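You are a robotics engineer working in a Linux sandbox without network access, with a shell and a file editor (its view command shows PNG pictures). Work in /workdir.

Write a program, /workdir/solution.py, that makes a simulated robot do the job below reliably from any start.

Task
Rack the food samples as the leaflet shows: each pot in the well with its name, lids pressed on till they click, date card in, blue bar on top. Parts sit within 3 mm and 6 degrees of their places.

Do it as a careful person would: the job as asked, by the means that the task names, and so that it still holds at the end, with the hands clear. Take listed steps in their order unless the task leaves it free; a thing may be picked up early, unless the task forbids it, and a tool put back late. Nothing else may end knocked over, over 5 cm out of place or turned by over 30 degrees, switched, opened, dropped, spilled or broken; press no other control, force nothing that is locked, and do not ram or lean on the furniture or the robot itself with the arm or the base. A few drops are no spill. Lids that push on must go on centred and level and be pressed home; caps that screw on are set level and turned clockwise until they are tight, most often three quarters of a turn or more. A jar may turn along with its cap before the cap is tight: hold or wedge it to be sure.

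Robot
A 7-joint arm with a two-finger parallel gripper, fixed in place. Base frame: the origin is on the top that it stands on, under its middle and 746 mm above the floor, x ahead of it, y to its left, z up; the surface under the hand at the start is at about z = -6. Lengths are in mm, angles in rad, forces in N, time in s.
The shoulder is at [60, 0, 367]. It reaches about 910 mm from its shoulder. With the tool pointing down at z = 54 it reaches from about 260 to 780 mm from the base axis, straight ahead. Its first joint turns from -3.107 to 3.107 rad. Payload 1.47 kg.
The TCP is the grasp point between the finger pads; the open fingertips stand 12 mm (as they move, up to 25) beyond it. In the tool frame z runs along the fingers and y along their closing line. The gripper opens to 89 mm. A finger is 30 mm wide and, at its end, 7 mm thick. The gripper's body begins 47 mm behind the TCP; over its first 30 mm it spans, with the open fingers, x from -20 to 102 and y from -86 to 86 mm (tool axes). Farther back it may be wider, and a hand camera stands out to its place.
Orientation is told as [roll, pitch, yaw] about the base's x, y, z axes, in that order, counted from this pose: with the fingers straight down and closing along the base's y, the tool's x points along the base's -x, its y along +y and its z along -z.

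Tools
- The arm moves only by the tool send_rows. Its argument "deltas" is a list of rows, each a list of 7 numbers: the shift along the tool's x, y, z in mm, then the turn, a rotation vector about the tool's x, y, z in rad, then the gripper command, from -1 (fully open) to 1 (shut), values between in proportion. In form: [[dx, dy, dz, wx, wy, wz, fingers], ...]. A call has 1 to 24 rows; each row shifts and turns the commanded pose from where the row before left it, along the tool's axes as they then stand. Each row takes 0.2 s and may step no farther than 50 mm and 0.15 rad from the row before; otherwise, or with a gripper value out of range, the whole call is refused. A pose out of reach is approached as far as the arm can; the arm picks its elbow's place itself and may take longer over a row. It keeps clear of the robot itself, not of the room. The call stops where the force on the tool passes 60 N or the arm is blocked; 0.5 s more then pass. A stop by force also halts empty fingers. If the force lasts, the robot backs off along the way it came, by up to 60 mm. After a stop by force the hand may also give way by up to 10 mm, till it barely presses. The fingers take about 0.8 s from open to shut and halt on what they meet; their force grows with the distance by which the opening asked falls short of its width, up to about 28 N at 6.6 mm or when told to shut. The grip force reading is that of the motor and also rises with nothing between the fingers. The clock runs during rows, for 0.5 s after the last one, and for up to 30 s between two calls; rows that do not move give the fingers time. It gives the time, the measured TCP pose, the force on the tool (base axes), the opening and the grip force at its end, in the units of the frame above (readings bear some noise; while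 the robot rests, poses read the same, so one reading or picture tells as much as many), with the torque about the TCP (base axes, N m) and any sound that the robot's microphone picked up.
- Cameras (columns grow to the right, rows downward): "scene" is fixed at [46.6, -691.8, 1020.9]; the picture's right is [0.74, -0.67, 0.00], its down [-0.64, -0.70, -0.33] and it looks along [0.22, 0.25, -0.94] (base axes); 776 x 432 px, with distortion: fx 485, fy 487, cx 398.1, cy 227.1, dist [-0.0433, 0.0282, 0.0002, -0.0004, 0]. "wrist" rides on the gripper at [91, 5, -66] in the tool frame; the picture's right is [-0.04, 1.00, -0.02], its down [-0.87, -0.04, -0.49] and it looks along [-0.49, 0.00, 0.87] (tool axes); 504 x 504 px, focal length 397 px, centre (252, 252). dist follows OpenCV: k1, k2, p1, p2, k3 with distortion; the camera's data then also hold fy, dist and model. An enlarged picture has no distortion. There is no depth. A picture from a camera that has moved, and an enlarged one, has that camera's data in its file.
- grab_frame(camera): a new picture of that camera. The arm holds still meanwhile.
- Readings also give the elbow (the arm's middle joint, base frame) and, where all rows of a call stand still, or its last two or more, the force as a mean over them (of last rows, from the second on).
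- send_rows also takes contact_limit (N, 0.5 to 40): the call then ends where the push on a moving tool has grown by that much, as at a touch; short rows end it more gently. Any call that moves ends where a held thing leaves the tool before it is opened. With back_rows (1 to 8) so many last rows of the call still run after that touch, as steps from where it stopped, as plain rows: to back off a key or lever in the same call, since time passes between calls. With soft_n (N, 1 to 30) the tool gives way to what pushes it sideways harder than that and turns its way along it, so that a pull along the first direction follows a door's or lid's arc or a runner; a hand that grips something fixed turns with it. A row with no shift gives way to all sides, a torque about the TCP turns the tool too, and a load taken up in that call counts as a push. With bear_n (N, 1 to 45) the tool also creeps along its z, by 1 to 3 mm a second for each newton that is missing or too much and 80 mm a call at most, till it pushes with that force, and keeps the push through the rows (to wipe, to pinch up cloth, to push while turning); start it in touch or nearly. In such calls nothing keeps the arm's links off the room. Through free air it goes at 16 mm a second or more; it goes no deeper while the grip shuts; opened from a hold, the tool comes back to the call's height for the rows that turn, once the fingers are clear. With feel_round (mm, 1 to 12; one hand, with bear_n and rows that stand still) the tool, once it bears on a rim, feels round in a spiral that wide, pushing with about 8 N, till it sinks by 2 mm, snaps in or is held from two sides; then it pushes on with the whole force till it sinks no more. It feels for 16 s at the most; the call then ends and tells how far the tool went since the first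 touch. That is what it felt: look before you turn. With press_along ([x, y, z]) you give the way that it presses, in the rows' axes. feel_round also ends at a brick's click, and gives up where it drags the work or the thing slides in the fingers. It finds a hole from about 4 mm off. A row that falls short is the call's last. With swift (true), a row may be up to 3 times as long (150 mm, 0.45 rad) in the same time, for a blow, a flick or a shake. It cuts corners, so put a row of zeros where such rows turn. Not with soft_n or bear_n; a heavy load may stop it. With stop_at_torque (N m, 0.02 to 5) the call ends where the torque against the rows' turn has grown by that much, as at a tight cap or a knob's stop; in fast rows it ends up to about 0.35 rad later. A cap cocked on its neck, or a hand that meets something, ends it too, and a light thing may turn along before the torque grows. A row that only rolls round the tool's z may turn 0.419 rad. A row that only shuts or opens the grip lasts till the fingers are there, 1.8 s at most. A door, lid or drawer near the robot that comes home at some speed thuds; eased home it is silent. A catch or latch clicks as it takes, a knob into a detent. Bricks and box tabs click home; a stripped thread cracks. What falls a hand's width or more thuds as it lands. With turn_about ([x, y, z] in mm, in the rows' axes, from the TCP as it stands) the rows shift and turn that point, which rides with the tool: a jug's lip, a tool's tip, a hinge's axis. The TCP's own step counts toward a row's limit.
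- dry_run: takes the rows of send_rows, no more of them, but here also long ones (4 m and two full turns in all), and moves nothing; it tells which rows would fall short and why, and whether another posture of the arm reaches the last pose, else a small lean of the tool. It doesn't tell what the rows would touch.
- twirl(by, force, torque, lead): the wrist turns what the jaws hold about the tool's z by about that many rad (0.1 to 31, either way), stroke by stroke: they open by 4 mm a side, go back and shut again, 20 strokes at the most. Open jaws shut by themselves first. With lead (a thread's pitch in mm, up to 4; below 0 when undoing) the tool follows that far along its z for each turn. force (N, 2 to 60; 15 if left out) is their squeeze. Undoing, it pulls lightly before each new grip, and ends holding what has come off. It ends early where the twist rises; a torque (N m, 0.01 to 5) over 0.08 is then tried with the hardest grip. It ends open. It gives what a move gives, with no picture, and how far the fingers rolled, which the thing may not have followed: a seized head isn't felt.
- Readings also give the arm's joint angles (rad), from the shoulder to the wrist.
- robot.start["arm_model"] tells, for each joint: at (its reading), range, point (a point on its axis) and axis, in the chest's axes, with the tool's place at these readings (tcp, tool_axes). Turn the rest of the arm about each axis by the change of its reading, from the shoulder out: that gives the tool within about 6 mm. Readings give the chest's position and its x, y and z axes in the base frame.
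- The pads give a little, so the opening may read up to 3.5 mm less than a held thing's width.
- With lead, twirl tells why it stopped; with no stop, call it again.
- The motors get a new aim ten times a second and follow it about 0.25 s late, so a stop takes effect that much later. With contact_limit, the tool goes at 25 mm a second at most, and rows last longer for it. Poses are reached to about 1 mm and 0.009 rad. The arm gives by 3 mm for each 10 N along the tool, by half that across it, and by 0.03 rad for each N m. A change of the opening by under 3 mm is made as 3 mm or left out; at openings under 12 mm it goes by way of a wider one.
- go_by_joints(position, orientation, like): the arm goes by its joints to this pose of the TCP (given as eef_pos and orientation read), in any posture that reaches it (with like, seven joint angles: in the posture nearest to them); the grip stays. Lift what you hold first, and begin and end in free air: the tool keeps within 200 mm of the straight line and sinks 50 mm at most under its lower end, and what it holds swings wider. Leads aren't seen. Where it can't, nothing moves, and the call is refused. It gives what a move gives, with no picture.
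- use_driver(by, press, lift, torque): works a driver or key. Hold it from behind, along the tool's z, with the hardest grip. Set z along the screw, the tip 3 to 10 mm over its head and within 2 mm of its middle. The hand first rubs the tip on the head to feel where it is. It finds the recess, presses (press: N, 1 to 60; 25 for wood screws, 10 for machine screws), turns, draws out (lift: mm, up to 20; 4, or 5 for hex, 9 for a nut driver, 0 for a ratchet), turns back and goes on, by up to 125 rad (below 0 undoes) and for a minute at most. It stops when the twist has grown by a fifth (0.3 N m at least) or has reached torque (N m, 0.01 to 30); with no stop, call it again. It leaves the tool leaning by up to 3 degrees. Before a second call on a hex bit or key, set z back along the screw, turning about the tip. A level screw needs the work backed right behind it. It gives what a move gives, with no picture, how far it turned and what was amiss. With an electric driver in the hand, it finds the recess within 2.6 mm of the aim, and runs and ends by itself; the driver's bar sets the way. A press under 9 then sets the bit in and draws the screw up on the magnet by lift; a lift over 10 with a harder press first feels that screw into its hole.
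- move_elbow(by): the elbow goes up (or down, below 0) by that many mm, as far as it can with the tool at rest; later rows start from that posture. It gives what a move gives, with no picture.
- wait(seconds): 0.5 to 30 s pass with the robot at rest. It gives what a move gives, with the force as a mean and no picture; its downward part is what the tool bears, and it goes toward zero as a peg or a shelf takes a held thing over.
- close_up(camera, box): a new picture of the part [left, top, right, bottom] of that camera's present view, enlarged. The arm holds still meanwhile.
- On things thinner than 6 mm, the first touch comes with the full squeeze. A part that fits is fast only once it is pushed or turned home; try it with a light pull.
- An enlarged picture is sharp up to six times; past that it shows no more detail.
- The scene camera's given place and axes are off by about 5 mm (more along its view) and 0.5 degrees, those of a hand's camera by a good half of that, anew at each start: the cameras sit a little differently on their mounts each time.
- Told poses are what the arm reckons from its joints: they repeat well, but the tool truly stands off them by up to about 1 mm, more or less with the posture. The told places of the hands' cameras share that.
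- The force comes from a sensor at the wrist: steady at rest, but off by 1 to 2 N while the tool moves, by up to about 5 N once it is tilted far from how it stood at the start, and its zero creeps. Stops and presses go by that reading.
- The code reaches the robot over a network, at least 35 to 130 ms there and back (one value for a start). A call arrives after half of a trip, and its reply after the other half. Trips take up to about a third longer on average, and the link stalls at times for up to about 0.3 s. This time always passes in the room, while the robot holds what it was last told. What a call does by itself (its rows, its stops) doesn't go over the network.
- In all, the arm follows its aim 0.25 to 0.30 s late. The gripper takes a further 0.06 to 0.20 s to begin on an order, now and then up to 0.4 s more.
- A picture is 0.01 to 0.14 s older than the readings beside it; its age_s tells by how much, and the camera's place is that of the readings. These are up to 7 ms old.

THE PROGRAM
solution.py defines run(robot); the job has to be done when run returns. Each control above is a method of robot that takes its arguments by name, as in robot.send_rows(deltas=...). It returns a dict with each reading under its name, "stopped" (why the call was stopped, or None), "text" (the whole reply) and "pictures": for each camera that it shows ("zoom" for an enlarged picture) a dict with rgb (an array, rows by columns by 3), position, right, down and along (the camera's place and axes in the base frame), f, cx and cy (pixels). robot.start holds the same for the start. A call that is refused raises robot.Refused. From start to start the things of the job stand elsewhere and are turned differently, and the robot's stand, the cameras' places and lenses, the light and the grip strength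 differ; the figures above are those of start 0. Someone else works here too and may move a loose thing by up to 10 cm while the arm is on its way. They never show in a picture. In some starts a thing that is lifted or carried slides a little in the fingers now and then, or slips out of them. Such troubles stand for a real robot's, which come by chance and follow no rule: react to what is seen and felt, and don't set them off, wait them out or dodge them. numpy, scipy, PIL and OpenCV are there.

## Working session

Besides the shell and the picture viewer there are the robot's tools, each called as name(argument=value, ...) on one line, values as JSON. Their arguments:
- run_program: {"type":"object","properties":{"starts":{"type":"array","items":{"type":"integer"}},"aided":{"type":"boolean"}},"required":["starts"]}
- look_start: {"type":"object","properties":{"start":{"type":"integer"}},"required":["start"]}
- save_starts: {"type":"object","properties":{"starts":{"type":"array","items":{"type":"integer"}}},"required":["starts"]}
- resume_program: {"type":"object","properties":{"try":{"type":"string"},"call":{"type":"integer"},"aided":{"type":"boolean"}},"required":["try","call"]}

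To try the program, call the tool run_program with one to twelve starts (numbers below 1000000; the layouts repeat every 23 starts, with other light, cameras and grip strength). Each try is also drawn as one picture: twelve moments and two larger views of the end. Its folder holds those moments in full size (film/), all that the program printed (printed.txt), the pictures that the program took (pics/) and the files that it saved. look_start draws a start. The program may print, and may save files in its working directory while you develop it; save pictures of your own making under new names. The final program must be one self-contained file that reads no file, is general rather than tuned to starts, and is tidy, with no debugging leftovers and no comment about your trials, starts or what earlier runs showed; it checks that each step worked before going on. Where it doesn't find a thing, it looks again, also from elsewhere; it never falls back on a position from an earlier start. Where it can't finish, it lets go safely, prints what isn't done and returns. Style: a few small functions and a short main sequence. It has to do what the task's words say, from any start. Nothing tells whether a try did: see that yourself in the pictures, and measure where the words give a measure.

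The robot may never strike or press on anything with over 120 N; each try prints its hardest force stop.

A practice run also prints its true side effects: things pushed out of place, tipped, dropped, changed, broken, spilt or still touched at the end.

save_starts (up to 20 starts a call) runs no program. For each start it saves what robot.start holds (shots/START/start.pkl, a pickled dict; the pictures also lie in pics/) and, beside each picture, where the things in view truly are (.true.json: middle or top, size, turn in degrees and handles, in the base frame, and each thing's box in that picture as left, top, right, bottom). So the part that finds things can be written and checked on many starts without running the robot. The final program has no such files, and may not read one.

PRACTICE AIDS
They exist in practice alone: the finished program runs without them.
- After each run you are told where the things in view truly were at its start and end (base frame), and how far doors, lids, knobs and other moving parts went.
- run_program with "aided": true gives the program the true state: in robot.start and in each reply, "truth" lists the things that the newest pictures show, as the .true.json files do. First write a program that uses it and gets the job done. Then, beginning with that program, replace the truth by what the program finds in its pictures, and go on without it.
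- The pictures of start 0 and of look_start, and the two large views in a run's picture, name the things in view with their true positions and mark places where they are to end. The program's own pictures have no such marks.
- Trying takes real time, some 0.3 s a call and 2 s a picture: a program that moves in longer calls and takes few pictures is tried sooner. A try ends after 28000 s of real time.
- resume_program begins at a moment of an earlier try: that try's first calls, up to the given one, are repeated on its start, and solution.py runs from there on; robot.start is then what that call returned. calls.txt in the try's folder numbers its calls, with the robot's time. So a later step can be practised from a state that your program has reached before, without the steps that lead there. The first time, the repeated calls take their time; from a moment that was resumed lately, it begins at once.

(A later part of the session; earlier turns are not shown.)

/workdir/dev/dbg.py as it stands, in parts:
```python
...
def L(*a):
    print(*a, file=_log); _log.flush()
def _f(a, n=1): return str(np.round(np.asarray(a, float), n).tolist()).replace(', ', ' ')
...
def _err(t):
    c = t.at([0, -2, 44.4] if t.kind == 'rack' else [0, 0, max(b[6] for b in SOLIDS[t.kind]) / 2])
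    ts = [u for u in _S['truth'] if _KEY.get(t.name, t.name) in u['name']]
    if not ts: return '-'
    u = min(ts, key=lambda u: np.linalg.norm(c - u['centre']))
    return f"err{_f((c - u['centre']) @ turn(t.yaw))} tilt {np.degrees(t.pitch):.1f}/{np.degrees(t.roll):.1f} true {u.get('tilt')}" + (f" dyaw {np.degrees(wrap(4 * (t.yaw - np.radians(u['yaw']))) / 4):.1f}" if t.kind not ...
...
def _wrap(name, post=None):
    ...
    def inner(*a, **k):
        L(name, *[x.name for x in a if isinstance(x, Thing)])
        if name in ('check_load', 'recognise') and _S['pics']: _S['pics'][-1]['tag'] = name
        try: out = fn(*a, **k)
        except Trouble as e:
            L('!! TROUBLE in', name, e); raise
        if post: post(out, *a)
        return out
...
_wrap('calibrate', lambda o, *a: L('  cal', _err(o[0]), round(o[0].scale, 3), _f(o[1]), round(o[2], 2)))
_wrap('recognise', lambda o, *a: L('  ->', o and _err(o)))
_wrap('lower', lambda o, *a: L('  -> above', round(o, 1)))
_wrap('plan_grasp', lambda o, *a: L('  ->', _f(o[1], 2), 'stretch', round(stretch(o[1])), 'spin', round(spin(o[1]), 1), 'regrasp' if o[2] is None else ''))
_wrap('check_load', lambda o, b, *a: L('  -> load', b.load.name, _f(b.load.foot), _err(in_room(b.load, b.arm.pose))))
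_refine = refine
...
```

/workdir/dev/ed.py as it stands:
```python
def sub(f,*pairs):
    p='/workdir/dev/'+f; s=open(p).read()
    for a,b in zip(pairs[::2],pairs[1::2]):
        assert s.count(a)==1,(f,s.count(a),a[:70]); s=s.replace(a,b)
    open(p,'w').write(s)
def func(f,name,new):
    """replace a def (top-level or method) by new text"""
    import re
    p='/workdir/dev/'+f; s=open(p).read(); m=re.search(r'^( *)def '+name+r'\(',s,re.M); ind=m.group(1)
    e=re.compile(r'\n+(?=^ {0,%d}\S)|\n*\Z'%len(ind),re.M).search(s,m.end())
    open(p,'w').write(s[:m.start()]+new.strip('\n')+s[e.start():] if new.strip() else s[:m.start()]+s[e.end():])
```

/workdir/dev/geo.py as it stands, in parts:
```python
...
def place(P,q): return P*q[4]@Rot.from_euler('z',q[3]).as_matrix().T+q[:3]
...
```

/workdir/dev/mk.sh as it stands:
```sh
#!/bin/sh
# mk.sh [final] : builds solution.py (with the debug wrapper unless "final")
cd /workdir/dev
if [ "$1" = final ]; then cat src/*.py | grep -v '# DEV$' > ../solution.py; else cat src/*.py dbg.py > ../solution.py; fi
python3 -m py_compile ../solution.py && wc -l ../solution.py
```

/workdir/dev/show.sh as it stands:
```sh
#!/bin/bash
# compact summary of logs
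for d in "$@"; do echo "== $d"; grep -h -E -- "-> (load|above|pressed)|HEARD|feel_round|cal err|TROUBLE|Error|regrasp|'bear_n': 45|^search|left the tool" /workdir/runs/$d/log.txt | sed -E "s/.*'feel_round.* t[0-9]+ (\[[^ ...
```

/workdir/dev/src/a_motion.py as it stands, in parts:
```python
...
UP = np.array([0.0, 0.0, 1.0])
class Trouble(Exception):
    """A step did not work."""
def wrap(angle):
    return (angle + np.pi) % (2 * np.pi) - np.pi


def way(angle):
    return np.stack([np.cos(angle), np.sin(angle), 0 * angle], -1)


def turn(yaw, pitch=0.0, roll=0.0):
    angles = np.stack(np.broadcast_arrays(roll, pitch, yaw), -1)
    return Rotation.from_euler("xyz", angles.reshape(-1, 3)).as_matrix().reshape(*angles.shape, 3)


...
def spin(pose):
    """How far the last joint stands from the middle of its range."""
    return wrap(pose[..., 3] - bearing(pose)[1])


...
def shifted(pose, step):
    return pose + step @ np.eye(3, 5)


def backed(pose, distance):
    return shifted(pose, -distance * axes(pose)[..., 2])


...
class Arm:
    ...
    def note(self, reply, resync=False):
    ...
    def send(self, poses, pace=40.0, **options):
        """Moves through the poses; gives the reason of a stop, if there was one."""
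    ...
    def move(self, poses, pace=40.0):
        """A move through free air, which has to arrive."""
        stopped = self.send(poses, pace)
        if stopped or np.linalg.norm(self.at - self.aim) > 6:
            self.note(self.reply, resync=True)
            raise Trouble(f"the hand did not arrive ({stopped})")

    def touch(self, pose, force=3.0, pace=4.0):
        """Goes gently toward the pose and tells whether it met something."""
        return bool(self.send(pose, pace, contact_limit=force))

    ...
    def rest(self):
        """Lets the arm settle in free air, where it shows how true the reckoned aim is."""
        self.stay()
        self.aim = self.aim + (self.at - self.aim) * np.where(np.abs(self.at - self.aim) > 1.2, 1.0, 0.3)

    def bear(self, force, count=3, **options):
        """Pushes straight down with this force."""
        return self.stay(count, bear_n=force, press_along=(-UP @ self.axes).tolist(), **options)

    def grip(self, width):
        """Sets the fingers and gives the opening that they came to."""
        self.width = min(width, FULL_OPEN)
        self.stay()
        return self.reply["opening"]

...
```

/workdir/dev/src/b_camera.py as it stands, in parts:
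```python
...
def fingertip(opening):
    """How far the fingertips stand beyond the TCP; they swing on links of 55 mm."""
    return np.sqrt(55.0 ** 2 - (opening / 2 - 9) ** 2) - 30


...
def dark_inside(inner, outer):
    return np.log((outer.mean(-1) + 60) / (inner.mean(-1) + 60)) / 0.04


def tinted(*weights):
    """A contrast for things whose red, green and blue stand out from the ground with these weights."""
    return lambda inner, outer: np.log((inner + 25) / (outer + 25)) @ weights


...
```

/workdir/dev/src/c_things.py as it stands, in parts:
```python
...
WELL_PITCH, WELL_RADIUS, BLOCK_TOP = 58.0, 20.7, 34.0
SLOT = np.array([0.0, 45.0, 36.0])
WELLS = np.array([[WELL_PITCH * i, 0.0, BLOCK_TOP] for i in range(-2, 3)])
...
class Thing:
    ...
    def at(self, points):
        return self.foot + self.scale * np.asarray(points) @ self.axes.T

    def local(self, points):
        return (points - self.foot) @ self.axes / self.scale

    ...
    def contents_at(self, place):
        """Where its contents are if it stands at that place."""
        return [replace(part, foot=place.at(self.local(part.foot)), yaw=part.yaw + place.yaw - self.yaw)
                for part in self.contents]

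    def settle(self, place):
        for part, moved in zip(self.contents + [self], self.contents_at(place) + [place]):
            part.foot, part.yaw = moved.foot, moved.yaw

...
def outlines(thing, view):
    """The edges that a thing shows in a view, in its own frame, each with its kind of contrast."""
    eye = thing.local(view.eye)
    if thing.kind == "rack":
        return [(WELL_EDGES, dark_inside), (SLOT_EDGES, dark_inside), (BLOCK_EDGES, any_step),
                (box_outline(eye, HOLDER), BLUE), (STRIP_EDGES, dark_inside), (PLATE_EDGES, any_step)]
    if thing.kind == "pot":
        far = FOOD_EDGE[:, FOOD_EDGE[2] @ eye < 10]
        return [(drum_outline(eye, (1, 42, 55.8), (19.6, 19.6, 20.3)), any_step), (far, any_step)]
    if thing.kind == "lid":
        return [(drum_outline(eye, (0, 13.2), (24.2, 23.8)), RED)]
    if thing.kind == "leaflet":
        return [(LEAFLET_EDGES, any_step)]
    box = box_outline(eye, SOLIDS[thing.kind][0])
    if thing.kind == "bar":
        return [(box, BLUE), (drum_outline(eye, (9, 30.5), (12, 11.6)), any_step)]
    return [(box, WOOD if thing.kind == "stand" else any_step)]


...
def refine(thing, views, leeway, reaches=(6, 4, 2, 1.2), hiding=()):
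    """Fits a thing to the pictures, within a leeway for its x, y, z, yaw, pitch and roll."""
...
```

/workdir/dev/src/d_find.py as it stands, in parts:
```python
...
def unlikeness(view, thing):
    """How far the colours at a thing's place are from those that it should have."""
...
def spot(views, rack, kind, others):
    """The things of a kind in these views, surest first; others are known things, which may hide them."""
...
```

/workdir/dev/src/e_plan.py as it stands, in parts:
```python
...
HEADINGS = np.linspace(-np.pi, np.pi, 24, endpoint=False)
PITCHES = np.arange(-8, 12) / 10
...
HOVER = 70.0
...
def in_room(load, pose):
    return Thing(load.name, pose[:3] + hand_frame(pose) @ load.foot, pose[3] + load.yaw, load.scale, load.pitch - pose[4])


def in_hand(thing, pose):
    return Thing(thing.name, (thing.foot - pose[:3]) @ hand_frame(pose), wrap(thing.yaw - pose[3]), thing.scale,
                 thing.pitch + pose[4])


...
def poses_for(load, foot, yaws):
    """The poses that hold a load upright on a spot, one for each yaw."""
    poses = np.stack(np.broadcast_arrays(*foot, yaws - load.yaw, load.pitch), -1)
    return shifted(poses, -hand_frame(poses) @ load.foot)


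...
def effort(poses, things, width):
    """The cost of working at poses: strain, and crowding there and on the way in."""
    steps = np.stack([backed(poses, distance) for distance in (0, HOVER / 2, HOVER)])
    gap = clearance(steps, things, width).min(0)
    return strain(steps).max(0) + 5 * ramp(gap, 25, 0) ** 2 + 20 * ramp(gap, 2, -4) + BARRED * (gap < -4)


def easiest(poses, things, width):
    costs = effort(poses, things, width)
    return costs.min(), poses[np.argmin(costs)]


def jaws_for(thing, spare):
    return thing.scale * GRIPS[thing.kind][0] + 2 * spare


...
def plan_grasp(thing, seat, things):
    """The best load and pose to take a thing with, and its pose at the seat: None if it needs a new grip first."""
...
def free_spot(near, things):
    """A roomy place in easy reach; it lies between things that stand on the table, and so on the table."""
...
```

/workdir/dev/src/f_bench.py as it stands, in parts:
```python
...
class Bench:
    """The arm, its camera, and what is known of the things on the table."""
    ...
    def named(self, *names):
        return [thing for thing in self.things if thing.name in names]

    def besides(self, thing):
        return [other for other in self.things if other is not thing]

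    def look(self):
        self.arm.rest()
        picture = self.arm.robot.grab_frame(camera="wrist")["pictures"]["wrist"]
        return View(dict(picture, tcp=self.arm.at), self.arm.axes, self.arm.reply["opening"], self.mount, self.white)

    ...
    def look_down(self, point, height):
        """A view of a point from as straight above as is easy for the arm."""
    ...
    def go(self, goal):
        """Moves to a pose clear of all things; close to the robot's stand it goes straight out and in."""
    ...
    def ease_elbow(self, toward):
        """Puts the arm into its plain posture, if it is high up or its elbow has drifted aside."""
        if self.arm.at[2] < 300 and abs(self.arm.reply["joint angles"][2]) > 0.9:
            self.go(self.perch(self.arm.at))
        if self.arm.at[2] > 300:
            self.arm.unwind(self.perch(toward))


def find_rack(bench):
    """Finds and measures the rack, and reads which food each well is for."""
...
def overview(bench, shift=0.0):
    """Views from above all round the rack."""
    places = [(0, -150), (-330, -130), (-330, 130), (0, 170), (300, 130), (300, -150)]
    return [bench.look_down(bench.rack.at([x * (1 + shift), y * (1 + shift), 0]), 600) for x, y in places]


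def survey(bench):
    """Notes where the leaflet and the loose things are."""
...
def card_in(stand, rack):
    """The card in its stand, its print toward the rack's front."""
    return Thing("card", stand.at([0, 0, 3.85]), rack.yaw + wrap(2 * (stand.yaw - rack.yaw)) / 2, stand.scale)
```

```bash
cd /workdir/dev; cp src/g_task.py old_g_task.txt; cat > src/g_task.py <<'E'


# ---------------------------------------------------------------- taking and placing

# Where a thing ends on the rack: the height of its foot, and the height at which it first meets its seat.
SEATS = {"pot": (11.0, BLOCK_TOP), "lid": (57.0, 67.0), "card": (11.0, SLOT[2]), "bar": (69.0, 89.0)}
# How far under a thing's width the fingers are told to shut: the pots are thin and crack in a hard grip.
SQUEEZE = {"pot": 4.5, "lid": 6.0, "card": 9.0, "bar": 8.0}
# Offsets at which a seat is tried, along the thing's x and y.
PROBES = [(0, 0), (0, 0), (1.2, 0), (-1.2, 0), (0, 1), (0, -1), (2.4, 0), (-2.4, 0)]
TRIES = 6


def approach(bench, thing, seat):
    """Comes over a thing and measures it there, till it lies as expected. Gives the plan for taking it."""
    bench.arm.grip(jaws_for(thing, 11))
    for _ in range(TRIES):
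        load, grasp, onward = plan_grasp(thing, seat, bench.besides(thing))
        bench.ease_elbow(grasp)
        bench.go(backed(grasp, HOVER))
        before = thing.foot
        if not recognise(bench, thing, bench.look()):
            search(bench, thing)
        elif np.linalg.norm(thing.foot - before) < 8:
            heading = grasp[3] if thing.kind in ("pot", "lid") else nearest_turn(thing.yaw, grasp[3])
            return load, poses_for(load, thing.foot, heading), onward
    raise Trouble(f"the {thing.name} could not be measured")


def take(bench, thing, load, grasp):
    """Closes the fingers on a thing and lifts it off its place."""
    arm, width = bench.arm, jaws_for(thing, 0)
    arm.move(backed(grasp, HOVER - 10))
    if arm.touch(grasp, 8.0, 5.0) and np.linalg.norm(arm.at - grasp[:3]) > 2.5:
        raise Trouble(f"the fingers met something at the {thing.name}")
    if arm.grip(max(width - SQUEEZE[thing.kind], 0)) > width + 3 or not arm.holds:
        raise Trouble(f"the {thing.name} is not between the fingers")
    bench.held, bench.load = thing, load
    bench.things.remove(thing)
    arm.move(shifted(grasp, (36 if thing.kind == "card" else 20) * UP), 8.0)


def lower(bench, pose, slack):
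    """Lowers the hand or its load till it rests, and tells how far it stays above the pose."""
    bench.arm.touch(shifted(pose, -slack * UP), 4.0, 2.5)
    if bench.held and not bench.arm.holds:
        raise Trouble(f"the {bench.held.name} has slipped out")
    return bench.arm.at[2] - pose[2]


def release(bench):
    """Opens the fingers, lifts them off and notes where the load was left."""
    pose = bench.arm.pose
    bench.held.settle(in_room(bench.load, pose))
    bench.things.append(bench.held)
    bench.arm.grip(jaws_for(bench.held, 6))
    bench.held = bench.load = None
    bench.arm.send(shifted(pose, HOVER * UP), 15.0)
    bench.arm.rest()


def set_down(bench, place):
    """Stands the load on the table, or the card in its stand."""
    thing = bench.held
    yaws = HEADINGS if thing.kind in ("pot", "lid") else np.array([nearest_turn(thing.yaw, bench.arm.pose[3])])
    pose = easiest(poses_for(bench.load, place, yaws), bench.things, jaws_for(thing, 6))[1]
    bench.go(shifted(pose, 32 * UP))
    lower(bench, pose, 6)
    release(bench)
    thing.foot[2] = place[2]


def line_up(bench, place, heading):
    """Measures the rack from close above it, and the card in the hand. Gives the pose that seats the load."""
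    view, pose = bench.look(), bench.arm.pose
    follow_rack(bench, view)
    if bench.held.kind == "card":
        bench.load = in_hand(refine(in_room(bench.load, pose), [view], (2, 1, 0, 0, 0, 0.02), (3, 2, 1))[0], pose)
    seat = seat_of(bench.held, bench.rack, place)
    return poses_for(bench.load, seat.foot, nearest_turn(seat.yaw, heading))


def insert(bench, place, pose):
    """Brings the load over its seat and lowers it till it rests at the right depth."""
    arm, kind = bench.arm, bench.held.kind
    rise = bench.rack.scale * np.diff(SEATS[kind])[0]
    bench.go(shifted(pose, (rise + 18) * UP))
    for x, y in PROBES if kind == "card" else PROBES[:2]:
        pose = shifted(line_up(bench, place, pose[3]), turn(pose[3]) @ [x, y, 0])
        arm.move(shifted(pose, (arm.at[2] - pose[2]) * UP), 10.0)
        above = lower(bench, pose, 8)
        if above > 3 and kind != "card":
            arm.bear(6, feel_round=4)
            above = arm.at[2] - pose[2]
        if -4.5 < above < 0.6 * rise:
            return
        if kind == "card" and above > rise:
            bench.load.foot[2] -= above - rise
        arm.send(shifted(arm.pose, (max(rise - above, 0) + 8) * UP), 10.0)
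    raise Trouble(f"the {bench.held.name} did not go in")


def recover(bench):
    """Frees the hand after a mishap: what it still holds goes back to where it was."""
    arm, thing = bench.arm, bench.held
    if thing and arm.holds:
        set_down(bench, thing.foot)
    elif thing:
        release(bench)
    else:
        arm.grip(arm.reply["opening"] + 12)
        arm.send(backed(arm.pose, 40), 15.0)
        arm.rest()


def seat_of(thing, rack, place):
    return Thing(thing.name, rack.at([*place[:2], SEATS[thing.kind][0]]), rack.yaw + np.pi / 2 * (thing.kind == "bar"), rack.scale)


def shows_seated(bench, thing, place, view):
    """Whether a view shows the thing sitting at its place in the rack."""
    follow_rack(bench, view)
    seat = seat_of(thing, bench.rack, place)
    found, match = refine(seat, [view], (2, 2, 0, 0, 0, 0.04 * (thing.kind == "card")), (4, 2, 1.2), bench.besides(thing))
    L("  -> seated", thing.name, _f(seat.local(found.foot)), round(match, 2), thing.kind == "pot" and round(unlikeness(view, found)))  # DEV
    return match > 0.45 and np.linalg.norm(found.foot - seat.foot) < 3.5


def bring(bench, thing, place):
    """Puts a thing at its place (x, y on the rack), and tries again after a mishap."""
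    for _ in range(TRIES):
        try:
            load, grasp, onward = approach(bench, thing, seat_of(thing, bench.rack, place))
            take(bench, thing, load, grasp)
            if onward is None:
                set_down(bench, free_spot(thing.foot, bench.things))
                continue
            insert(bench, place, onward)
            release(bench)
            if shows_seated(bench, thing, place, bench.look()):
                return
        except Trouble:
            recover(bench)
        if shows_seated(bench, thing, place, search(bench, bench.rack)):
            return thing.settle(seat_of(thing, bench.rack, place))
        thing.foot[2] = bench.rack.foot[2]
        search(bench, thing)
    raise Trouble(f"the {thing.name} is not in its place")


def press(bench, lid):
    """Presses a lid with the shut fingers, harder and harder, and tells whether it has clicked."""
    arm, top = bench.arm, lid.at([0, 0, 13.5])
    tips = [Thing("lid", -fingertip(0.0) * UP - [15 * np.sign(pitch), 0, 0], pitch=pitch) for pitch in PITCHES[4:13]]
    poses = np.vstack([poses_for(tip, top, HEADINGS) for tip in tips])
    pose = poses[np.argmin(effort(poses, bench.besides(lid), 0.0) + 15 * np.abs(poses[:, 4]) + 5 * (poses[:, 4] != 0)
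                           + 0.2 * np.abs(spin(poses) - spin(arm.pose)))]
    arm.grip(0.0)
    bench.go(shifted(pose, 14 * UP))
    lower(bench, pose, 10)
    pose = arm.pose
    for depth in (4, 7, 10, 12.5, 14.5, 16, 17.5):
        if "snap" in arm.sounds or arm.send(shifted(pose, -depth * UP), 1.1):
            break
        pose[:2] += 0.12 * np.array(arm.reply["ft_force"][:2])  # give way sideways, so as not to drag the rack
    arm.move(shifted(pose, HOVER * UP), 12.0)
    return "snap" in arm.sounds


def rack_up(bench, thing, place):
    bring(bench, thing, place)
    bench.rack.contents.append(thing)


def close_pot(bench, pot, lid):
    """Sets a lid on a pot and clicks it home; a lid that does not click is set on anew."""
    bench.arm.sounds = ""
    for _ in range(3):
        bring(bench, lid, bench.rack.local(pot.foot))
        if press(bench, lid):
            bench.rack.contents.append(lid)
            return follow_rack(bench, bench.look())
    raise Trouble(f"the lid of the {pot.name} did not click")


def run(robot):
    bench, left = Bench(robot), ["pots", "lids", "date card", "bar"]
    try:
        foods = find_rack(bench)
        survey(bench)
        for food, well in zip(foods, WELLS):
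            rack_up(bench, *bench.named(food), well)
        left.remove("pots")
        for food, lid in zip(foods, bench.named("lid")):
            close_pot(bench, *bench.named(food), lid)
        left.remove("lids")
        search(bench, bench.rack)
        rack_up(bench, *bench.named("card"), SLOT)
        left.remove("date card")
        rack_up(bench, *bench.named("bar"), WELLS[2])
    except Trouble as trouble:
        print(f"Stopped: {trouble}. Not done: {', '.join(left)}.")
        if bench.held:
            release(bench)
    bench.look_down(bench.rack.foot, 450)
E
cat >> src/f_bench.py <<'E'


def recognise(bench, thing, view):
    """Measures a thing wherever a view shows it, or else at its known place; the card by its stand."""
    if thing.kind == "card":
        stand, = bench.named("stand")
        seen = recognise(bench, stand, view)
        thing.settle(card_in(stand, bench.rack))
        return seen
    fixed = [other for other in bench.besides(thing) if other.kind in ("robot", "rack", "leaflet", thing.kind)]
    guesses = [other for other in spot([view], bench.rack, thing.kind, fixed) if other.name == thing.name]
    for guess in guesses[:1] + [thing]:
        guess.yaw = nearest_turn(guess.yaw, thing.yaw)
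        found, match = refine(guess, [view], (8, 8, 0, 0.1 * (thing.kind not in ("pot", "lid")), 0, 0),
                              hiding=thing.contents_at(guess) + [guess] * (thing.kind == "rack"))
        if match > (0.65 if thing.kind == "rack" else 0.55 if guess is thing else 0.45):
            thing.settle(found)
            return True
    return False


def search(bench, thing):
    """Looks for a thing from above its last place, then all round. Gives the view that shows it."""
    for views in (lambda: [bench.look_down(thing.foot, 450)], lambda: overview(bench), lambda: overview(bench, 0.5)):
        for view in views():
            if recognise(bench, thing, view):
                return view
    raise Trouble(f"the {thing.name} was not found")


def follow_rack(bench, view):
    """Follows small shifts of the rack, which stands loose on the table."""
    hiding = bench.things + [in_room(load, bench.arm.pose) for load in [bench.load] if load]
    found, match = refine(bench.rack, [view], (3, 3, 0, 0.02, 0, 0), hiding=hiding)
    if match > 0.75:
        bench.rack.settle(found)
E
cat > e1.py <<'E'
from ed import *
sub('src/f_bench.py','rack.yaw + wrap(2 * (stand.yaw - rack.yaw)) / 2','nearest_turn(stand.yaw, rack.yaw)',
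'''        picture = self.arm.robot.grab_frame(camera="wrist")["pictures"]["wrist"]
''','''        self.arm.note(self.arm.robot.grab_frame(camera="wrist"))
        picture = self.arm.reply["pictures"]["wrist"]
''')
sub('src/a_motion.py','''def way(angle):''','''def nearest_turn(yaw, near):
    """The yaw or its opposite, whichever is nearer to another."""
    return near + wrap(2 * (yaw - near)) / 2


def way(angle):''')
sub('src/b_camera.py','''def tinted(''','''def light_inside(inner, outer):
    return dark_inside(outer, inner)


def tinted(''')
sub('src/c_things.py','"stand" else any_step','"stand" else light_inside')
sub('dbg.py',"_wrap('recognise', lambda o, *a: L('  ->', o and _err(o)))","_wrap('recognise', lambda o, b, t, v: L('  ->', o and _err(t)))",
"_wrap('check_load', lambda o, b, *a: L('  -> load', b.load.name, _f(b.load.foot), _err(in_room(b.load, b.arm.pose))))",
"_wrap('line_up', lambda o, b, *a: L('  -> load', b.load.name, _f(b.load.foot), _err(in_room(b.load, b.arm.pose))))\n_wrap('shows_seated')",
"('check_load', 'recognise')","('line_up', 'recognise', 'shows_seated')")
E
python3 e1.py; ./mk.sh; python3 - <<'E'
import pickle
print(pickle.load(open('/workdir/shots/0/start.pkl','rb')).keys())
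E
grep -n "grab_frame" x*.py | head -5
```

```text
1226 ../solution.py
dict_keys(['stopped', 'text', 'time', 'eef_pos', 'orientation', 'ft_force', 'wrist_torque', 'opening', 'grasp_force', 'joint angles', 'elbow', 'chest position', 'chest axes', 'pictures', 'arm_model'])
x1.py:10:    r = robot.grab_frame(camera='wrist'); print(r['text'], r.keys())
x1.py:19:        robot.grab_frame(camera='wrist')
x2.py:11:        r = robot.grab_frame(camera='wrist') if box is None else robot.close_up(camera='wrist', box=box)
x3.py:22:    a.move(pot + [0, 0, 150], R); robot.grab_frame(camera='wrist'); a.grip(W(62))
x3.py:24:    a.move(pot + [0, 0, 135], R); a.move(c + [0, 0, 135], R, step=25); robot.grab_frame(camera='wrist'); a.move(c + [0, 0, 95], R); say('over')
```

run_program(starts=[21,7,6,1,15,18], aided=true)

```text
start 21: the program ran to its end; ended at 5 s after 4 calls; force stops 0; side effects: none; picture: runs/016_start21/film.png
truly, at the start (base frame, mm): sample rack middle [141.0, -383.0, 41.0], turned -95.0 degrees; stew sample pot middle [304.0, -363.0, 25.0], turned 144.0 degrees; rice sample pot middle [-32.0, -338.0, 25.0], turned -26.0 degrees; peas sample pot middle [257.0, -64.0, 25.0], turned -39.0 degrees; beetroot sample pot middle [153.0, 24.0, 25.0], turned 83.0 degrees; custard sample pot middle [306.0, -244.0, 25.0], turned 88.0 degrees; date card middle [282.0, -516.0, 55.0], turned -116.0 degrees; keeper bar middle [38.0, -354.0, 13.0], turned -92.0 degrees; pot lid middle [-90.0, -530.0, 5.0], turned 101.0 degrees; pot lid middle [154.0, -624.0, 5.0], turned 57.0 degrees; pot lid middle [-47.0, -687.0, 5.0], turned 87.0 degrees; pot lid middle [126.0, -710.0, 5.0], turned -144.0 degrees; pot lid middle [52.0, -596.0, 5.0], turned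 -63.0 degrees; card stand middle [284.0, -517.0, 10.0], turned -116.0 degrees; leaflet middle [458.0, -261.0, 125.0], turned -88.0 degrees
truly, at the end (base frame, mm): sample rack middle [141.0, -383.0, 41.0], turned -95.0 degrees; stew sample pot middle [304.0, -363.0, 25.0], turned 144.0 degrees; rice sample pot middle [-32.0, -338.0, 25.0], turned -26.0 degrees; peas sample pot middle [257.0, -64.0, 25.0], turned -39.0 degrees; beetroot sample pot middle [153.0, 24.0, 25.0], turned 83.0 degrees; custard sample pot middle [306.0, -244.0, 25.0], turned 88.0 degrees; date card middle [282.0, -516.0, 55.0], turned -116.0 degrees; keeper bar middle [38.0, -354.0, 13.0], turned -92.0 degrees; pot lid middle [-90.0, -530.0, 5.0], turned 101.0 degrees; pot lid middle [154.0, -624.0, 5.0], turned 57.0 degrees; pot lid middle [-47.0, -687.0, 5.0], turned 87.0 degrees; pot lid middle [126.0, -710.0, 5.0], turned -144.0 degrees; pot lid middle [52.0, -596.0, 5.0], turned -63.0 degrees
^^^^^^^^^^^^^^^^^^^^^^^^
  File "solution.py", line 837, in look_down
    return self.look()
           ~~~~~~~~~^^
  File "solution.py", line 1216, in _look2
    v = _look(b); cp = lambda t: t and dict(name=t.name, foot=t.foot.copy(), yaw=t.yaw, scale=t.scale, pitch=t.pitch, roll=t.roll)
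  File "solution.py", line 820, in look
    self.arm.note(self.arm.robot.grab_frame(camera="wrist"))
    ~~~~~~~~~~~~~^^^^^^^^^^^^^^^^^^^^^^^^^^^^^^^^^^^^^^^^^^^
  File "solution.py", line 102, in note
    self.at = np.array(reply["eef_pos"], float)
                       ~~~~~^^^^^^^^^^^
KeyError: 'eef_pos'

start 7: the program ran to its end; ended at 6 s after 4 calls; force stops 0; side effects: none; picture: runs/016_start7/film.png
truly, at the start (base frame, mm): sample rack middle [419.0, 34.0, 39.0], turned -33.0 degrees; stew sample pot middle [519.0, 120.0, 24.0], turned -141.0 degrees; rice sample pot middle [298.0, -169.0, 24.0], turned 15.0 degrees; peas sample pot middle [254.0, 366.0, 24.0], turned 156.0 degrees; beetroot sample pot middle [394.0, 310.0, 24.0], turned 80.0 degrees; custard sample pot middle [442.0, 198.0, 24.0], turned -75.0 degrees; date card middle [637.0, -42.0, 53.0], turned -39.0 degrees; keeper bar middle [364.0, -66.0, 13.0], turned -39.0 degrees; pot lid middle [542.0, -207.0, 4.0], turned -55.0 degrees; pot lid middle [413.0, -226.0, 4.0], turned 55.0 degrees; pot lid middle [500.0, -275.0, 4.0], turned 60.0 degrees; pot lid middle [651.0, -127.0, 4.0], turned -98.0 degrees; pot lid middle [629.0, -258.0, 4.0], turned -101.0 degrees; leaflet middle [704.0, 190.0, 121.0], turned -38.0 degrees; card stand middle [638.0, -40.0, 9.0], turned -39.0 degrees
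truly, at the end (base frame, mm): sample rack middle [419.0, 34.0, 39.0], turned -33.0 degrees; stew sample pot middle [519.0, 120.0, 24.0], turned -141.0 degrees; rice sample pot middle [298.0, -169.0, 24.0], turned 15.0 degrees; peas sample pot middle [254.0, 366.0, 24.0], turned 156.0 degrees; beetroot sample pot middle [394.0, 310.0, 24.0], turned 80.0 degrees; custard sample pot middle [442.0, 198.0, 24.0], turned -75.0 degrees; date card middle [637.0, -42.0, 53.0], turned -39.0 degrees; keeper bar middle [364.0, -66.0, 13.0], turned -39.0 degrees; pot lid middle [542.0, -207.0, 4.0], turned -55.0 degrees; pot lid middle [413.0, -226.0, 4.0], turned 55.0 degrees; pot lid middle [500.0, -275.0, 4.0], turned 60.0 degrees; pot lid middle [651.0, -127.0, 4.0], turned -98.0 degrees; pot lid middle [629.0, -258.0, 4.0], turned -101.0 degrees
^^^^^^^^^^^^^^^^^^^^^^^^
  File "solution.py", line 837, in look_down
    return self.look()
           ~~~~~~~~~^^
  File "solution.py", line 1216, in _look2
    v = _look(b); cp = lambda t: t and dict(name=t.name, foot=t.foot.copy(), yaw=t.yaw, scale=t.scale, pitch=t.pitch, roll=t.roll)
  File "solution.py", line 820, in look
    self.arm.note(self.arm.robot.grab_frame(camera="wrist"))
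    ~~~~~~~~~~~~~^^^^^^^^^^^^^^^^^^^^^^^^^^^^^^^^^^^^^^^^^^^
  File "solution.py", line 102, in note
    self.at = np.array(reply["eef_pos"], float)
                       ~~~~~^^^^^^^^^^^
KeyError: 'eef_pos'

start 6: the program ran to its end; ended at 5 s after 4 calls; force stops 0; side effects: none; picture: runs/016_start6/film.png
truly, at the start (base frame, mm): sample rack middle [237.0, -252.0, 44.0], turned -96.0 degrees; stew sample pot middle [426.0, -89.0, 28.0], turned 170.0 degrees; rice sample pot middle [478.0, -8.0, 28.0], turned 13.0 degrees; peas sample pot middle [424.0, 86.0, 28.0], turned -63.0 degrees; beetroot sample pot middle [179.0, 42.0, 28.0], turned -109.0 degrees; date card middle [346.0, -331.0, 59.0], turned -84.0 degrees; keeper bar middle [131.0, -202.0, 15.0], turned -104.0 degrees; pot lid middle [81.0, -449.0, 6.0], turned -81.0 degrees; pot lid middle [151.0, -478.0, 6.0], turned 0.0 degrees; pot lid middle [-10.0, -569.0, 6.0], turned -121.0 degrees; pot lid middle [51.0, -266.0, 6.0], turned 68.0 degrees; pot lid middle [340.0, -465.0, 6.0], turned 144.0 degrees; leaflet middle [544.0, -320.0, 134.0], turned -105.0 degrees; card stand middle [343.0, -332.0, 12.0], turned -84.0 degrees
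truly, at the end (base frame, mm): sample rack middle [237.0, -252.0, 44.0], turned -96.0 degrees; stew sample pot middle [426.0, -89.0, 28.0], turned 170.0 degrees; rice sample pot middle [478.0, -8.0, 28.0], turned 13.0 degrees; peas sample pot middle [424.0, 86.0, 28.0], turned -63.0 degrees; beetroot sample pot middle [179.0, 42.0, 28.0], turned -109.0 degrees; custard sample pot middle [291.0, 267.0, 28.0], turned -128.0 degrees; date card middle [346.0, -331.0, 59.0], turned -84.0 degrees; keeper bar middle [131.0, -202.0, 15.0], turned -104.0 degrees; pot lid middle [81.0, -449.0, 6.0], turned -81.0 degrees; pot lid middle [151.0, -478.0, 6.0], turned 0.0 degrees; pot lid middle [-10.0, -569.0, 6.0], turned -121.0 degrees; pot lid middle [51.0, -266.0, 6.0], turned 68.0 degrees; pot lid middle [340.0, -465.0, 6.0], turned 144.0 degrees
^^^^^^^^^^^^^^^^^^^^^^^^
  File "solution.py", line 837, in look_down
    return self.look()
           ~~~~~~~~~^^
  File "solution.py", line 1216, in _look2
    v = _look(b); cp = lambda t: t and dict(name=t.name, foot=t.foot.copy(), yaw=t.yaw, scale=t.scale, pitch=t.pitch, roll=t.roll)
  File "solution.py", line 820, in look
    self.arm.note(self.arm.robot.grab_frame(camera="wrist"))
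    ~~~~~~~~~~~~~^^^^^^^^^^^^^^^^^^^^^^^^^^^^^^^^^^^^^^^^^^^
  File "solution.py", line 102, in note
    self.at = np.array(reply["eef_pos"], float)
                       ~~~~~^^^^^^^^^^^
KeyError: 'eef_pos'

start 1: the program ran to its end; ended at 5 s after 4 calls; force stops 0; side effects: none; picture: runs/016_start1/film.png
truly, at the start (base frame, mm): sample rack middle [294.0, 355.0, 36.0], turned 6.0 degrees; stew sample pot middle [235.0, 512.0, 19.0], turned 119.0 degrees; rice sample pot middle [-163.0, 350.0, 19.0], turned 47.0 degrees; peas sample pot middle [66.0, 283.0, 19.0], turned -46.0 degrees; beetroot sample pot middle [310.0, 115.0, 19.0], turned 87.0 degrees; custard sample pot middle [-25.0, 351.0, 19.0], turned 128.0 degrees; date card middle [343.0, 503.0, 51.0], turned 32.0 degrees; keeper bar middle [266.0, 237.0, 7.0], turned -2.0 degrees; pot lid middle [405.0, 115.0, -2.0], turned -101.0 degrees; pot lid middle [508.0, 412.0, -2.0], turned 46.0 degrees; pot lid middle [569.0, 284.0, -2.0], turned -96.0 degrees; pot lid middle [539.0, 515.0, -2.0], turned 88.0 degrees; pot lid middle [662.0, 390.0, -2.0], turned -147.0 degrees; card stand middle [342.0, 505.0, 3.0], turned 32.0 degrees; leaflet middle [139.0, 641.0, 125.0], turned 11.0 degrees
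truly, at the end (base frame, mm): sample rack middle [294.0, 355.0, 36.0], turned 6.0 degrees; stew sample pot middle [235.0, 512.0, 19.0], turned 119.0 degrees; rice sample pot middle [-163.0, 350.0, 19.0], turned 47.0 degrees; peas sample pot middle [66.0, 283.0, 19.0], turned -46.0 degrees; beetroot sample pot middle [310.0, 115.0, 19.0], turned 87.0 degrees; custard sample pot middle [-25.0, 351.0, 19.0], turned 128.0 degrees; date card middle [343.0, 503.0, 51.0], turned 32.0 degrees; keeper bar middle [266.0, 237.0, 7.0], turned -2.0 degrees; pot lid middle [405.0, 115.0, -2.0], turned -101.0 degrees; pot lid middle [508.0, 412.0, -2.0], turned 46.0 degrees; pot lid middle [569.0, 284.0, -2.0], turned -96.0 degrees; pot lid middle [539.0, 515.0, -2.0], turned 88.0 degrees; pot lid middle [662.0, 390.0, -2.0], turned -147.0 degrees
^^^^^^^^^^^^^^^^^^^^^^^^
  File "solution.py", line 837, in look_down
    return self.look()
           ~~~~~~~~~^^
  File "solution.py", line 1216, in _look2
    v = _look(b); cp = lambda t: t and dict(name=t.name, foot=t.foot.copy(), yaw=t.yaw, scale=t.scale, pitch=t.pitch, roll=t.roll)
  File "solution.py", line 820, in look
    self.arm.note(self.arm.robot.grab_frame(camera="wrist"))
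    ~~~~~~~~~~~~~^^^^^^^^^^^^^^^^^^^^^^^^^^^^^^^^^^^^^^^^^^^
  File "solution.py", line 102, in note
    self.at = np.array(reply["eef_pos"], float)
                       ~~~~~^^^^^^^^^^^
KeyError: 'eef_pos'

start 15: the program ran to its end; ended at 5 s after 4 calls; force stops 0; side effects: none; picture: runs/016_start15/film.png
truly, at the start (base frame, mm): sample rack middle [516.0, 282.0, 41.0], turned -121.0 degrees; stew sample pot middle [295.0, 287.0, 25.0], turned 45.0 degrees; rice sample pot middle [636.0, 247.0, 25.0], turned -176.0 degrees; peas sample pot middle [314.0, 460.0, 25.0], turned 96.0 degrees; beetroot sample pot middle [807.0, 401.0, 25.0], turned -8.0 degrees; custard sample pot middle [691.0, 503.0, 25.0], turned 134.0 degrees; date card middle [541.0, 64.0, 56.0], turned -103.0 degrees; keeper bar middle [411.0, 291.0, 13.0], turned -119.0 degrees; pot lid middle [320.0, 93.0, 4.0], turned -50.0 degrees; pot lid middle [331.0, -41.0, 4.0], turned 26.0 degrees; pot lid middle [429.0, -102.0, 4.0], turned -49.0 degrees; pot lid middle [184.0, 269.0, 4.0], turned 0.0 degrees; pot lid middle [402.0, 35.0, 4.0], turned -43.0 degrees
truly, at the end (base frame, mm): sample rack middle [516.0, 282.0, 41.0], turned -121.0 degrees; stew sample pot middle [295.0, 287.0, 25.0], turned 45.0 degrees; rice sample pot middle [636.0, 247.0, 25.0], turned -176.0 degrees; peas sample pot middle [314.0, 460.0, 25.0], turned 96.0 degrees; beetroot sample pot middle [807.0, 401.0, 25.0], turned -8.0 degrees; custard sample pot middle [691.0, 503.0, 25.0], turned 134.0 degrees; date card middle [541.0, 64.0, 56.0], turned -103.0 degrees; keeper bar middle [411.0, 291.0, 13.0], turned -119.0 degrees; pot lid middle [320.0, 93.0, 4.0], turned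 -50.0 degrees; pot lid middle [331.0, -41.0, 4.0], turned 26.0 degrees; pot lid middle [429.0, -102.0, 4.0], turned -49.0 degrees; pot lid middle [184.0, 269.0, 4.0], turned 0.0 degrees; pot lid middle [402.0, 35.0, 4.0], turned -43.0 degrees
^^^^^^^^^^^^^^^^^^^^^^^^
  File "solution.py", line 837, in look_down
    return self.look()
           ~~~~~~~~~^^
  File "solution.py", line 1216, in _look2
    v = _look(b); cp = lambda t: t and dict(name=t.name, foot=t.foot.copy(), yaw=t.yaw, scale=t.scale, pitch=t.pitch, roll=t.roll)
  File "solution.py", line 820, in look
    self.arm.note(self.arm.robot.grab_frame(camera="wrist"))
    ~~~~~~~~~~~~~^^^^^^^^^^^^^^^^^^^^^^^^^^^^^^^^^^^^^^^^^^^
  File "solution.py", line 102, in note
    self.at = np.array(reply["eef_pos"], float)
                       ~~~~~^^^^^^^^^^^
KeyError: 'eef_pos'

start 18: the program ran to its end; ended at 6 s after 4 calls; force stops 0; side effects: none; picture: runs/016_start18/film.png
truly, at the start (base frame, mm): sample rack middle [359.0, 291.0, 45.0], turned -98.0 degrees; stew sample pot middle [159.0, 392.0, 27.0], turned -52.0 degrees; rice sample pot middle [223.0, 503.0, 27.0], turned 63.0 degrees; peas sample pot middle [390.0, 725.0, 27.0], turned 124.0 degrees; beetroot sample pot middle [540.0, 485.0, 27.0], turned -12.0 degrees; custard sample pot middle [429.0, 562.0, 27.0], turned 179.0 degrees; date card middle [443.0, 100.0, 60.0], turned -110.0 degrees; keeper bar middle [241.0, 212.0, 14.0], turned -101.0 degrees; pot lid middle [159.0, 6.0, 5.0], turned -97.0 degrees; pot lid middle [324.0, -93.0, 5.0], turned -140.0 degrees; pot lid middle [474.0, 282.0, 5.0], turned 39.0 degrees; pot lid middle [338.0, 62.0, 5.0], turned -152.0 degrees; pot lid middle [128.0,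 325.0, 5.0], turned -130.0 degrees; card stand middle [446.0, 99.0, 11.0], turned -110.0 degrees; leaflet middle [661.0, 285.0, 138.0], turned -101.0 degrees
truly, at the end (base frame, mm): sample rack middle [359.0, 291.0, 45.0], turned -98.0 degrees; stew sample pot middle [159.0, 392.0, 27.0], turned -52.0 degrees; rice sample pot middle [223.0, 503.0, 27.0], turned 63.0 degrees; peas sample pot middle [390.0, 725.0, 27.0], turned 124.0 degrees; beetroot sample pot middle [540.0, 485.0, 27.0], turned -12.0 degrees; custard sample pot middle [429.0, 562.0, 27.0], turned 179.0 degrees; date card middle [443.0, 100.0, 60.0], turned -110.0 degrees; keeper bar middle [241.0, 212.0, 14.0], turned -101.0 degrees; pot lid middle [159.0, 6.0, 5.0], turned -97.0 degrees; pot lid middle [324.0, -93.0, 5.0], turned -140.0 degrees; pot lid middle [474.0, 282.0, 5.0], turned 39.0 degrees; pot lid middle [338.0, 62.0, 5.0], turned -152.0 degrees; pot lid middle [128.0, 325.0, 5.0], turned -130.0 degrees
^^^^^^^^^^^^^^^^^^^^^^^^
  File "solution.py", line 837, in look_down
    return self.look()
           ~~~~~~~~~^^
  File "solution.py", line 1216, in _look2
    v = _look(b); cp = lambda t: t and dict(name=t.name, foot=t.foot.copy(), yaw=t.yaw, scale=t.scale, pitch=t.pitch, roll=t.roll)
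  File "solution.py", line 820, in look
    self.arm.note(self.arm.robot.grab_frame(camera="wrist"))
    ~~~~~~~~~~~~~^^^^^^^^^^^^^^^^^^^^^^^^^^^^^^^^^^^^^^^^^^^
  File "solution.py", line 102, in note
    self.at = np.array(reply["eef_pos"], float)
                       ~~~~~^^^^^^^^^^^
KeyError: 'eef_pos'
```

```bash
cd /workdir/dev; cat > e1.py <<'E'
from ed import *
sub('src/f_bench.py','''        self.arm.note(self.arm.robot.grab_frame(camera="wrist"))
        picture = self.arm.reply["pictures"]["wrist"]
''','''        picture = self.arm.robot.grab_frame(camera="wrist")["pictures"]["wrist"]
''')
E
python3 e1.py; ./mk.sh; rm -rf ../runs/016_*; python3 -m pyflakes ../solution.py 2>&1 | head; sed -i 's/-> (load|above|pressed)/-> (load|above|pressed|seated)/' show.sh
```

```text
1225 ../solution.py
python3.13: No module named pyflakes
```

run_program(starts=[21], aided=true)

```text
start 21: the program ran to its end; ended at 195 s after 124 calls; force stops 0; side effects: the hand isn't clear of sample beetroot; picture: runs/017_start21/film.png
truly, at the start (base frame, mm): sample rack middle [141.0, -383.0, 41.0], turned -95.0 degrees; stew sample pot middle [304.0, -363.0, 25.0], turned 144.0 degrees; rice sample pot middle [-32.0, -338.0, 25.0], turned -26.0 degrees; peas sample pot middle [257.0, -64.0, 25.0], turned -39.0 degrees; beetroot sample pot middle [153.0, 24.0, 25.0], turned 83.0 degrees; custard sample pot middle [306.0, -244.0, 25.0], turned 88.0 degrees; date card middle [282.0, -516.0, 55.0], turned -116.0 degrees; keeper bar middle [38.0, -354.0, 13.0], turned -92.0 degrees; pot lid middle [-90.0, -530.0, 5.0], turned 101.0 degrees; pot lid middle [154.0, -624.0, 5.0], turned 57.0 degrees; pot lid middle [-47.0, -687.0, 5.0],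 turned 87.0 degrees; pot lid middle [126.0, -710.0, 5.0], turned -144.0 degrees; pot lid middle [52.0, -596.0, 5.0], turned -63.0 degrees; card stand middle [284.0, -517.0, 10.0], turned -116.0 degrees; leaflet middle [458.0, -261.0, 125.0], turned -88.0 degrees
truly, at the end (base frame, mm): sample rack middle [141.0, -383.0, 41.0], turned -95.0 degrees; stew sample pot middle [153.0, -274.0, 36.0], turned 108.0 degrees; rice sample pot middle [147.0, -328.0, 36.0], turned 29.0 degrees; peas sample pot middle [142.0, -383.0, 36.0], turned -88.0 degrees; beetroot sample pot middle [157.0, 24.0, 25.0], turned 82.0 degrees; custard sample pot middle [306.0, -244.0, 25.0], turned 88.0 degrees; date card middle [282.0, -516.0, 55.0], turned -116.0 degrees; keeper bar middle [38.0, -354.0, 13.0], turned -92.0 degrees; pot lid middle [-90.0, -530.0, 5.0], turned 101.0 degrees; pot lid middle [154.0, -624.0, 5.0], turned 57.0 degrees; pot lid middle [-47.0, -687.0, 5.0], turned 87.0 degrees; pot lid middle [126.0, -710.0, 5.0], turned -144.0 degrees; pot lid middle [52.0, -596.0, 5.0], turned -63.0 degrees; leaflet middle [458.0, -261.0, 125.0], turned -88.0 degrees
Stopped: the hand did not arrive (None). Not done: pots, lids, date card, bar.
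elf.perch(self.arm.at))
    ~~~~~~~^^^^^^^^^^^^^^^^^^^^^^^^^
  File "solution.py", line 844, in go
    self.arm.move(np.vstack([route(start, end, self.things, self.arm.reply["opening"], self.load)
    ~~~~~~~~~~~~~^^^^^^^^^^^^^^^^^^^^^^^^^^^^^^^^^^^^^^^^^^^^^^^^^^^^^^^^^^^^^^^^^^^^^^^^^^^^^^^^
                             for start, end in zip(stops, stops[1:])]), 48.0)
                             ^^^^^^^^^^^^^^^^^^^^^^^^^^^^^^^^^^^^^^^^^^^^^^^^
  File "solution.py", line 150, in move
    raise Trouble(f"the hand did not arrive ({stopped})")
<run_path>.Trouble: the hand did not arrive (None)
```

```bash
cd /workdir; dev/show.sh 017_start21; n=$(grep -n "^bring beet" runs/017_start21/log.txt | head -1 | cut -d: -f1); tail -n +$n runs/017_start21/log.txt | cut -c1-200 | head -32;  grep -A8 -m1 "^take beet" runs/015_start21/log.txt | cut -c1-200
```

```text
== 017_start21
  cal err[-1.1 -0.5 -0.1] 0 t 0 dyaw -0 0.952 [1.2 2.7 -0.2 -1.4 -2.3 -0.3] 0.99 | stew [-0.8 -0.4 0.3] 0.1 t 0 | above 0.8 | seated stew [0.9 0.4 0] 0.86 3 | rice [-1.2 -0 -0.2] 0 t 0 | above -0.2 | seated rice [0.1 -0.4 0] 0.88 5 | REGRASP | above -0.1 | peas [-1.3 -0.6 -0.2] 0.1 t 0 | above 0.6 | seated peas [0.2 -0.8 0] 0.9 3 | REGRASP | !! TROUBLE in take the hand did not arrive (None) | !! TROUBLE in set_down the hand did not arrive (None) | !! TROUBLE in recover the hand did not arrive (None) | !! TROUBLE in bring the hand did not arrive (None) | 
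bring beetroot
approach beetroot beetroot
    #111 send 1  t173 [141.8 -381.7 132.2] [-0.0 -0.0 1.48] F[-0.0 0.0 -0.0] w62.4/0 q[-0.8 0.2 -0.5 2.5 0.2 0.5 0.2]  
plan_grasp beetroot beetroot
  -> [162.93 24.05 56.31 0.0 -0.8] stretch 243 spin -0.2 regrasp
    #112 send 24  t179 [247.3 29.6 104.8] [-0.0 -0.8 -3.14] F[-0.0 0.0 -0.0] w62.4/0 q[-0.1 0.3 0.2 2.5 0.0 1.1 0.1]  
    #113 send 2  t180 [213.1 24.8 105.3] [-0.0 -0.8 -3.14] F[0.0 -0.0 -0.0] w62.4/0 q[-0.1 0.2 0.2 2.7 0.0 1.1 0.1]  
    #114 send 1  t181 [213.4 24.8 105.2] [-0.0 -0.8 -3.14] F[-0.0 -0.0 -0.0] w62.4/0 q[-0.1 0.2 0.2 2.7 0.0 1.1 0.1]  
    look 23 #115
recognise beetroot
      refine beetroot d [-1.0 -0.3 0.0] m 0.79 err[-1.8 -0.2 0.3] tilt 0.0/0.0 true 0
  -> err[-1.8 -0.2 0.3] tilt 0.0/0.0 true 0
take beetroot beetroot
    #116 send 1  t183 [204.1 25.3 98.3] [-0.0 -0.8 -3.14] F[-0.0 -0.0 -0.0] w62.4/0 q[-0.1 0.2 0.2 2.7 0.0 1.0 0.1]  
    #117 send 13 {'contact_limit': 8.0} t187 [161.8 24.1 56.2] [-0.0 -0.8 -3.14] F[0.0 -0.0 -0.0] w62.4/0 q[-0.1 0.4 0.2 2.8 0.0 0.8 0.1]  
    #118 send 1  t188 [161.9 24.1 56.2] [-0.0 -0.8 -3.14] F[0.0 0.0 -0.0] w39.7/18 q[-0.1 0.4 0.2 2.8 0.0 0.8 0.1]  
    #119 send 3  t190 [161.5 23.8 69.8] [-0.0 -0.8 -3.14] F[-0.0 0.0 -1.0] w39.7/18 q[-0.1 0.3 0.2 2.8 0.0 0.9 0.1]  
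!! TROUBLE in take the hand did not arrive (None)
recover
set_down
    #120 send 3  t191 [161.6 23.9 69.8] [-0.0 -0.8 -3.14] F[0.0 0.0 -1.0] w39.7/18 q[-0.1 0.3 0.2 2.8 0.0 0.9 0.1]  
!! TROUBLE in set_down the hand did not arrive (None)
!! TROUBLE in recover the hand did not arrive (None)
!! TROUBLE in bring the hand did not arrive (None)
release
    #121 send 1  t192 [161.6 23.9 69.7] [-0.0 -0.8 -3.14] F[-0.0 0.0 -0.0] w52.5/0 q[-0.1 0.3 0.2 2.8 0.0 0.9 0.1]  
    #122 send 5  t193 [161.6 23.9 69.7] [-0.0 -0.8 -3.14] F[-0.0 -0.0 -0.0] w52.5/0 q[-0.1 0.3 0.2 2.8 0.0 0.9 0.1]  
    #123 send 1  t194 [161.6 23.9 69.7] [-0.0 -0.8 -3.14] F[0.0 0.0 -0.0] w52.5/0 q[-0.1 0.3 0.2 2.8 0.0 0.9 0.1]  
    #124 send 22  t195 [161.6 23.9 69.7] [-0.0 -0.8 -3.14] F[-0.0 0.0 -1.0] w52.5/0 q[-0.1 0.3 0.2 2.8 0.0 0.9 0.1]  
Traceback (most recent call last):
  File "solution.py", line 1223, in run
    try: _run(_Robot(robot))
take beetroot beetroot
    #116 send 1  t172 [203.8 23.9 97.7] [-0.0 -0.8 -3.14] F[0.0 -0.0 -0.0] w62.4/0 q[0.1 0.2 -0.0 2.7 0.1 1.0 0.0]  
    #117 send 13 {'contact_limit': 8.0} t176 [160.5 24.4 56.2] [-0.0 -0.8 -3.14] F[0.0 0.0 -0.0] w62.4/0 q[0.1 0.3 0.0 2.8 0.1 0.8 0.0]  
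    #118 send 1  t177 [160.5 24.4 56.3] [-0.0 -0.8 -3.14] F[0.0 0.0 -0.0] w39.7/18 q[0.1 0.3 0.0 2.8 0.1 0.8 0.0]  
    #119 send 2  t178 [160.5 24.2 64.6] [-0.0 -0.8 -3.14] F[-0.0 0.0 -1.0] w39.7/18 q[0.1 0.3 0.0 2.8 0.1 0.8 0.0]  
set_down
    #120 send 24  t184 [343.8 -113.7 258.1] [-0.0 -0.8 2.39] F[0.0 0.0 -0.0] w39.7/18 q[-0.2 0.2 -0.3 2.1 0.2 1.7 0.1]  
    #121 send 24  t189 [-4.6 -405.0 84.2] [-0.0 -0.8 0.74] F[-0.0 0.0 -1.0] w39.7/18 q[-1.4 0.9 -0.7 1.7 0.8 1.6 -0.0]  
    #122 send 4  t191 [-75.0 -400.4 75.7] [0.0 -0.8 0.52] F[-0.0 0.0 -1.0] w39.7/19 q[-1.5 1.0 -0.7 1.7 0.8 1.6 0.0]  
```

```bash
cd /workdir/dev; cat > e1.py <<'E'
from ed import *
sub('src/g_task.py','''    arm.move(shifted(grasp, (36 if thing.kind == "card" else 20) * UP), 8.0)
''','''    lifted = shifted(grasp, (26 if thing.kind == "card" else 5) * UP)
    arm.move([lifted, backed(lifted, 16)], 8.0)
''','''    bench.arm.send(shifted(pose, HOVER * UP), 15.0)
''','''    bench.arm.send(backed(pose, HOVER), 15.0)
''','''        rack_up(bench, *bench.named("bar"), WELLS[2])
    except Trouble as trouble:''','''        rack_up(bench, *bench.named("bar"), WELLS[2])
        search(bench, bench.rack)
    except (Trouble, robot.Refused) as trouble:''','''            release(bench)
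    bench.look_down(bench.rack.foot, 450)
''','''            release(bench)
''')
E
python3 e1.py; ./mk.sh
```

```text
1226 ../solution.py
```

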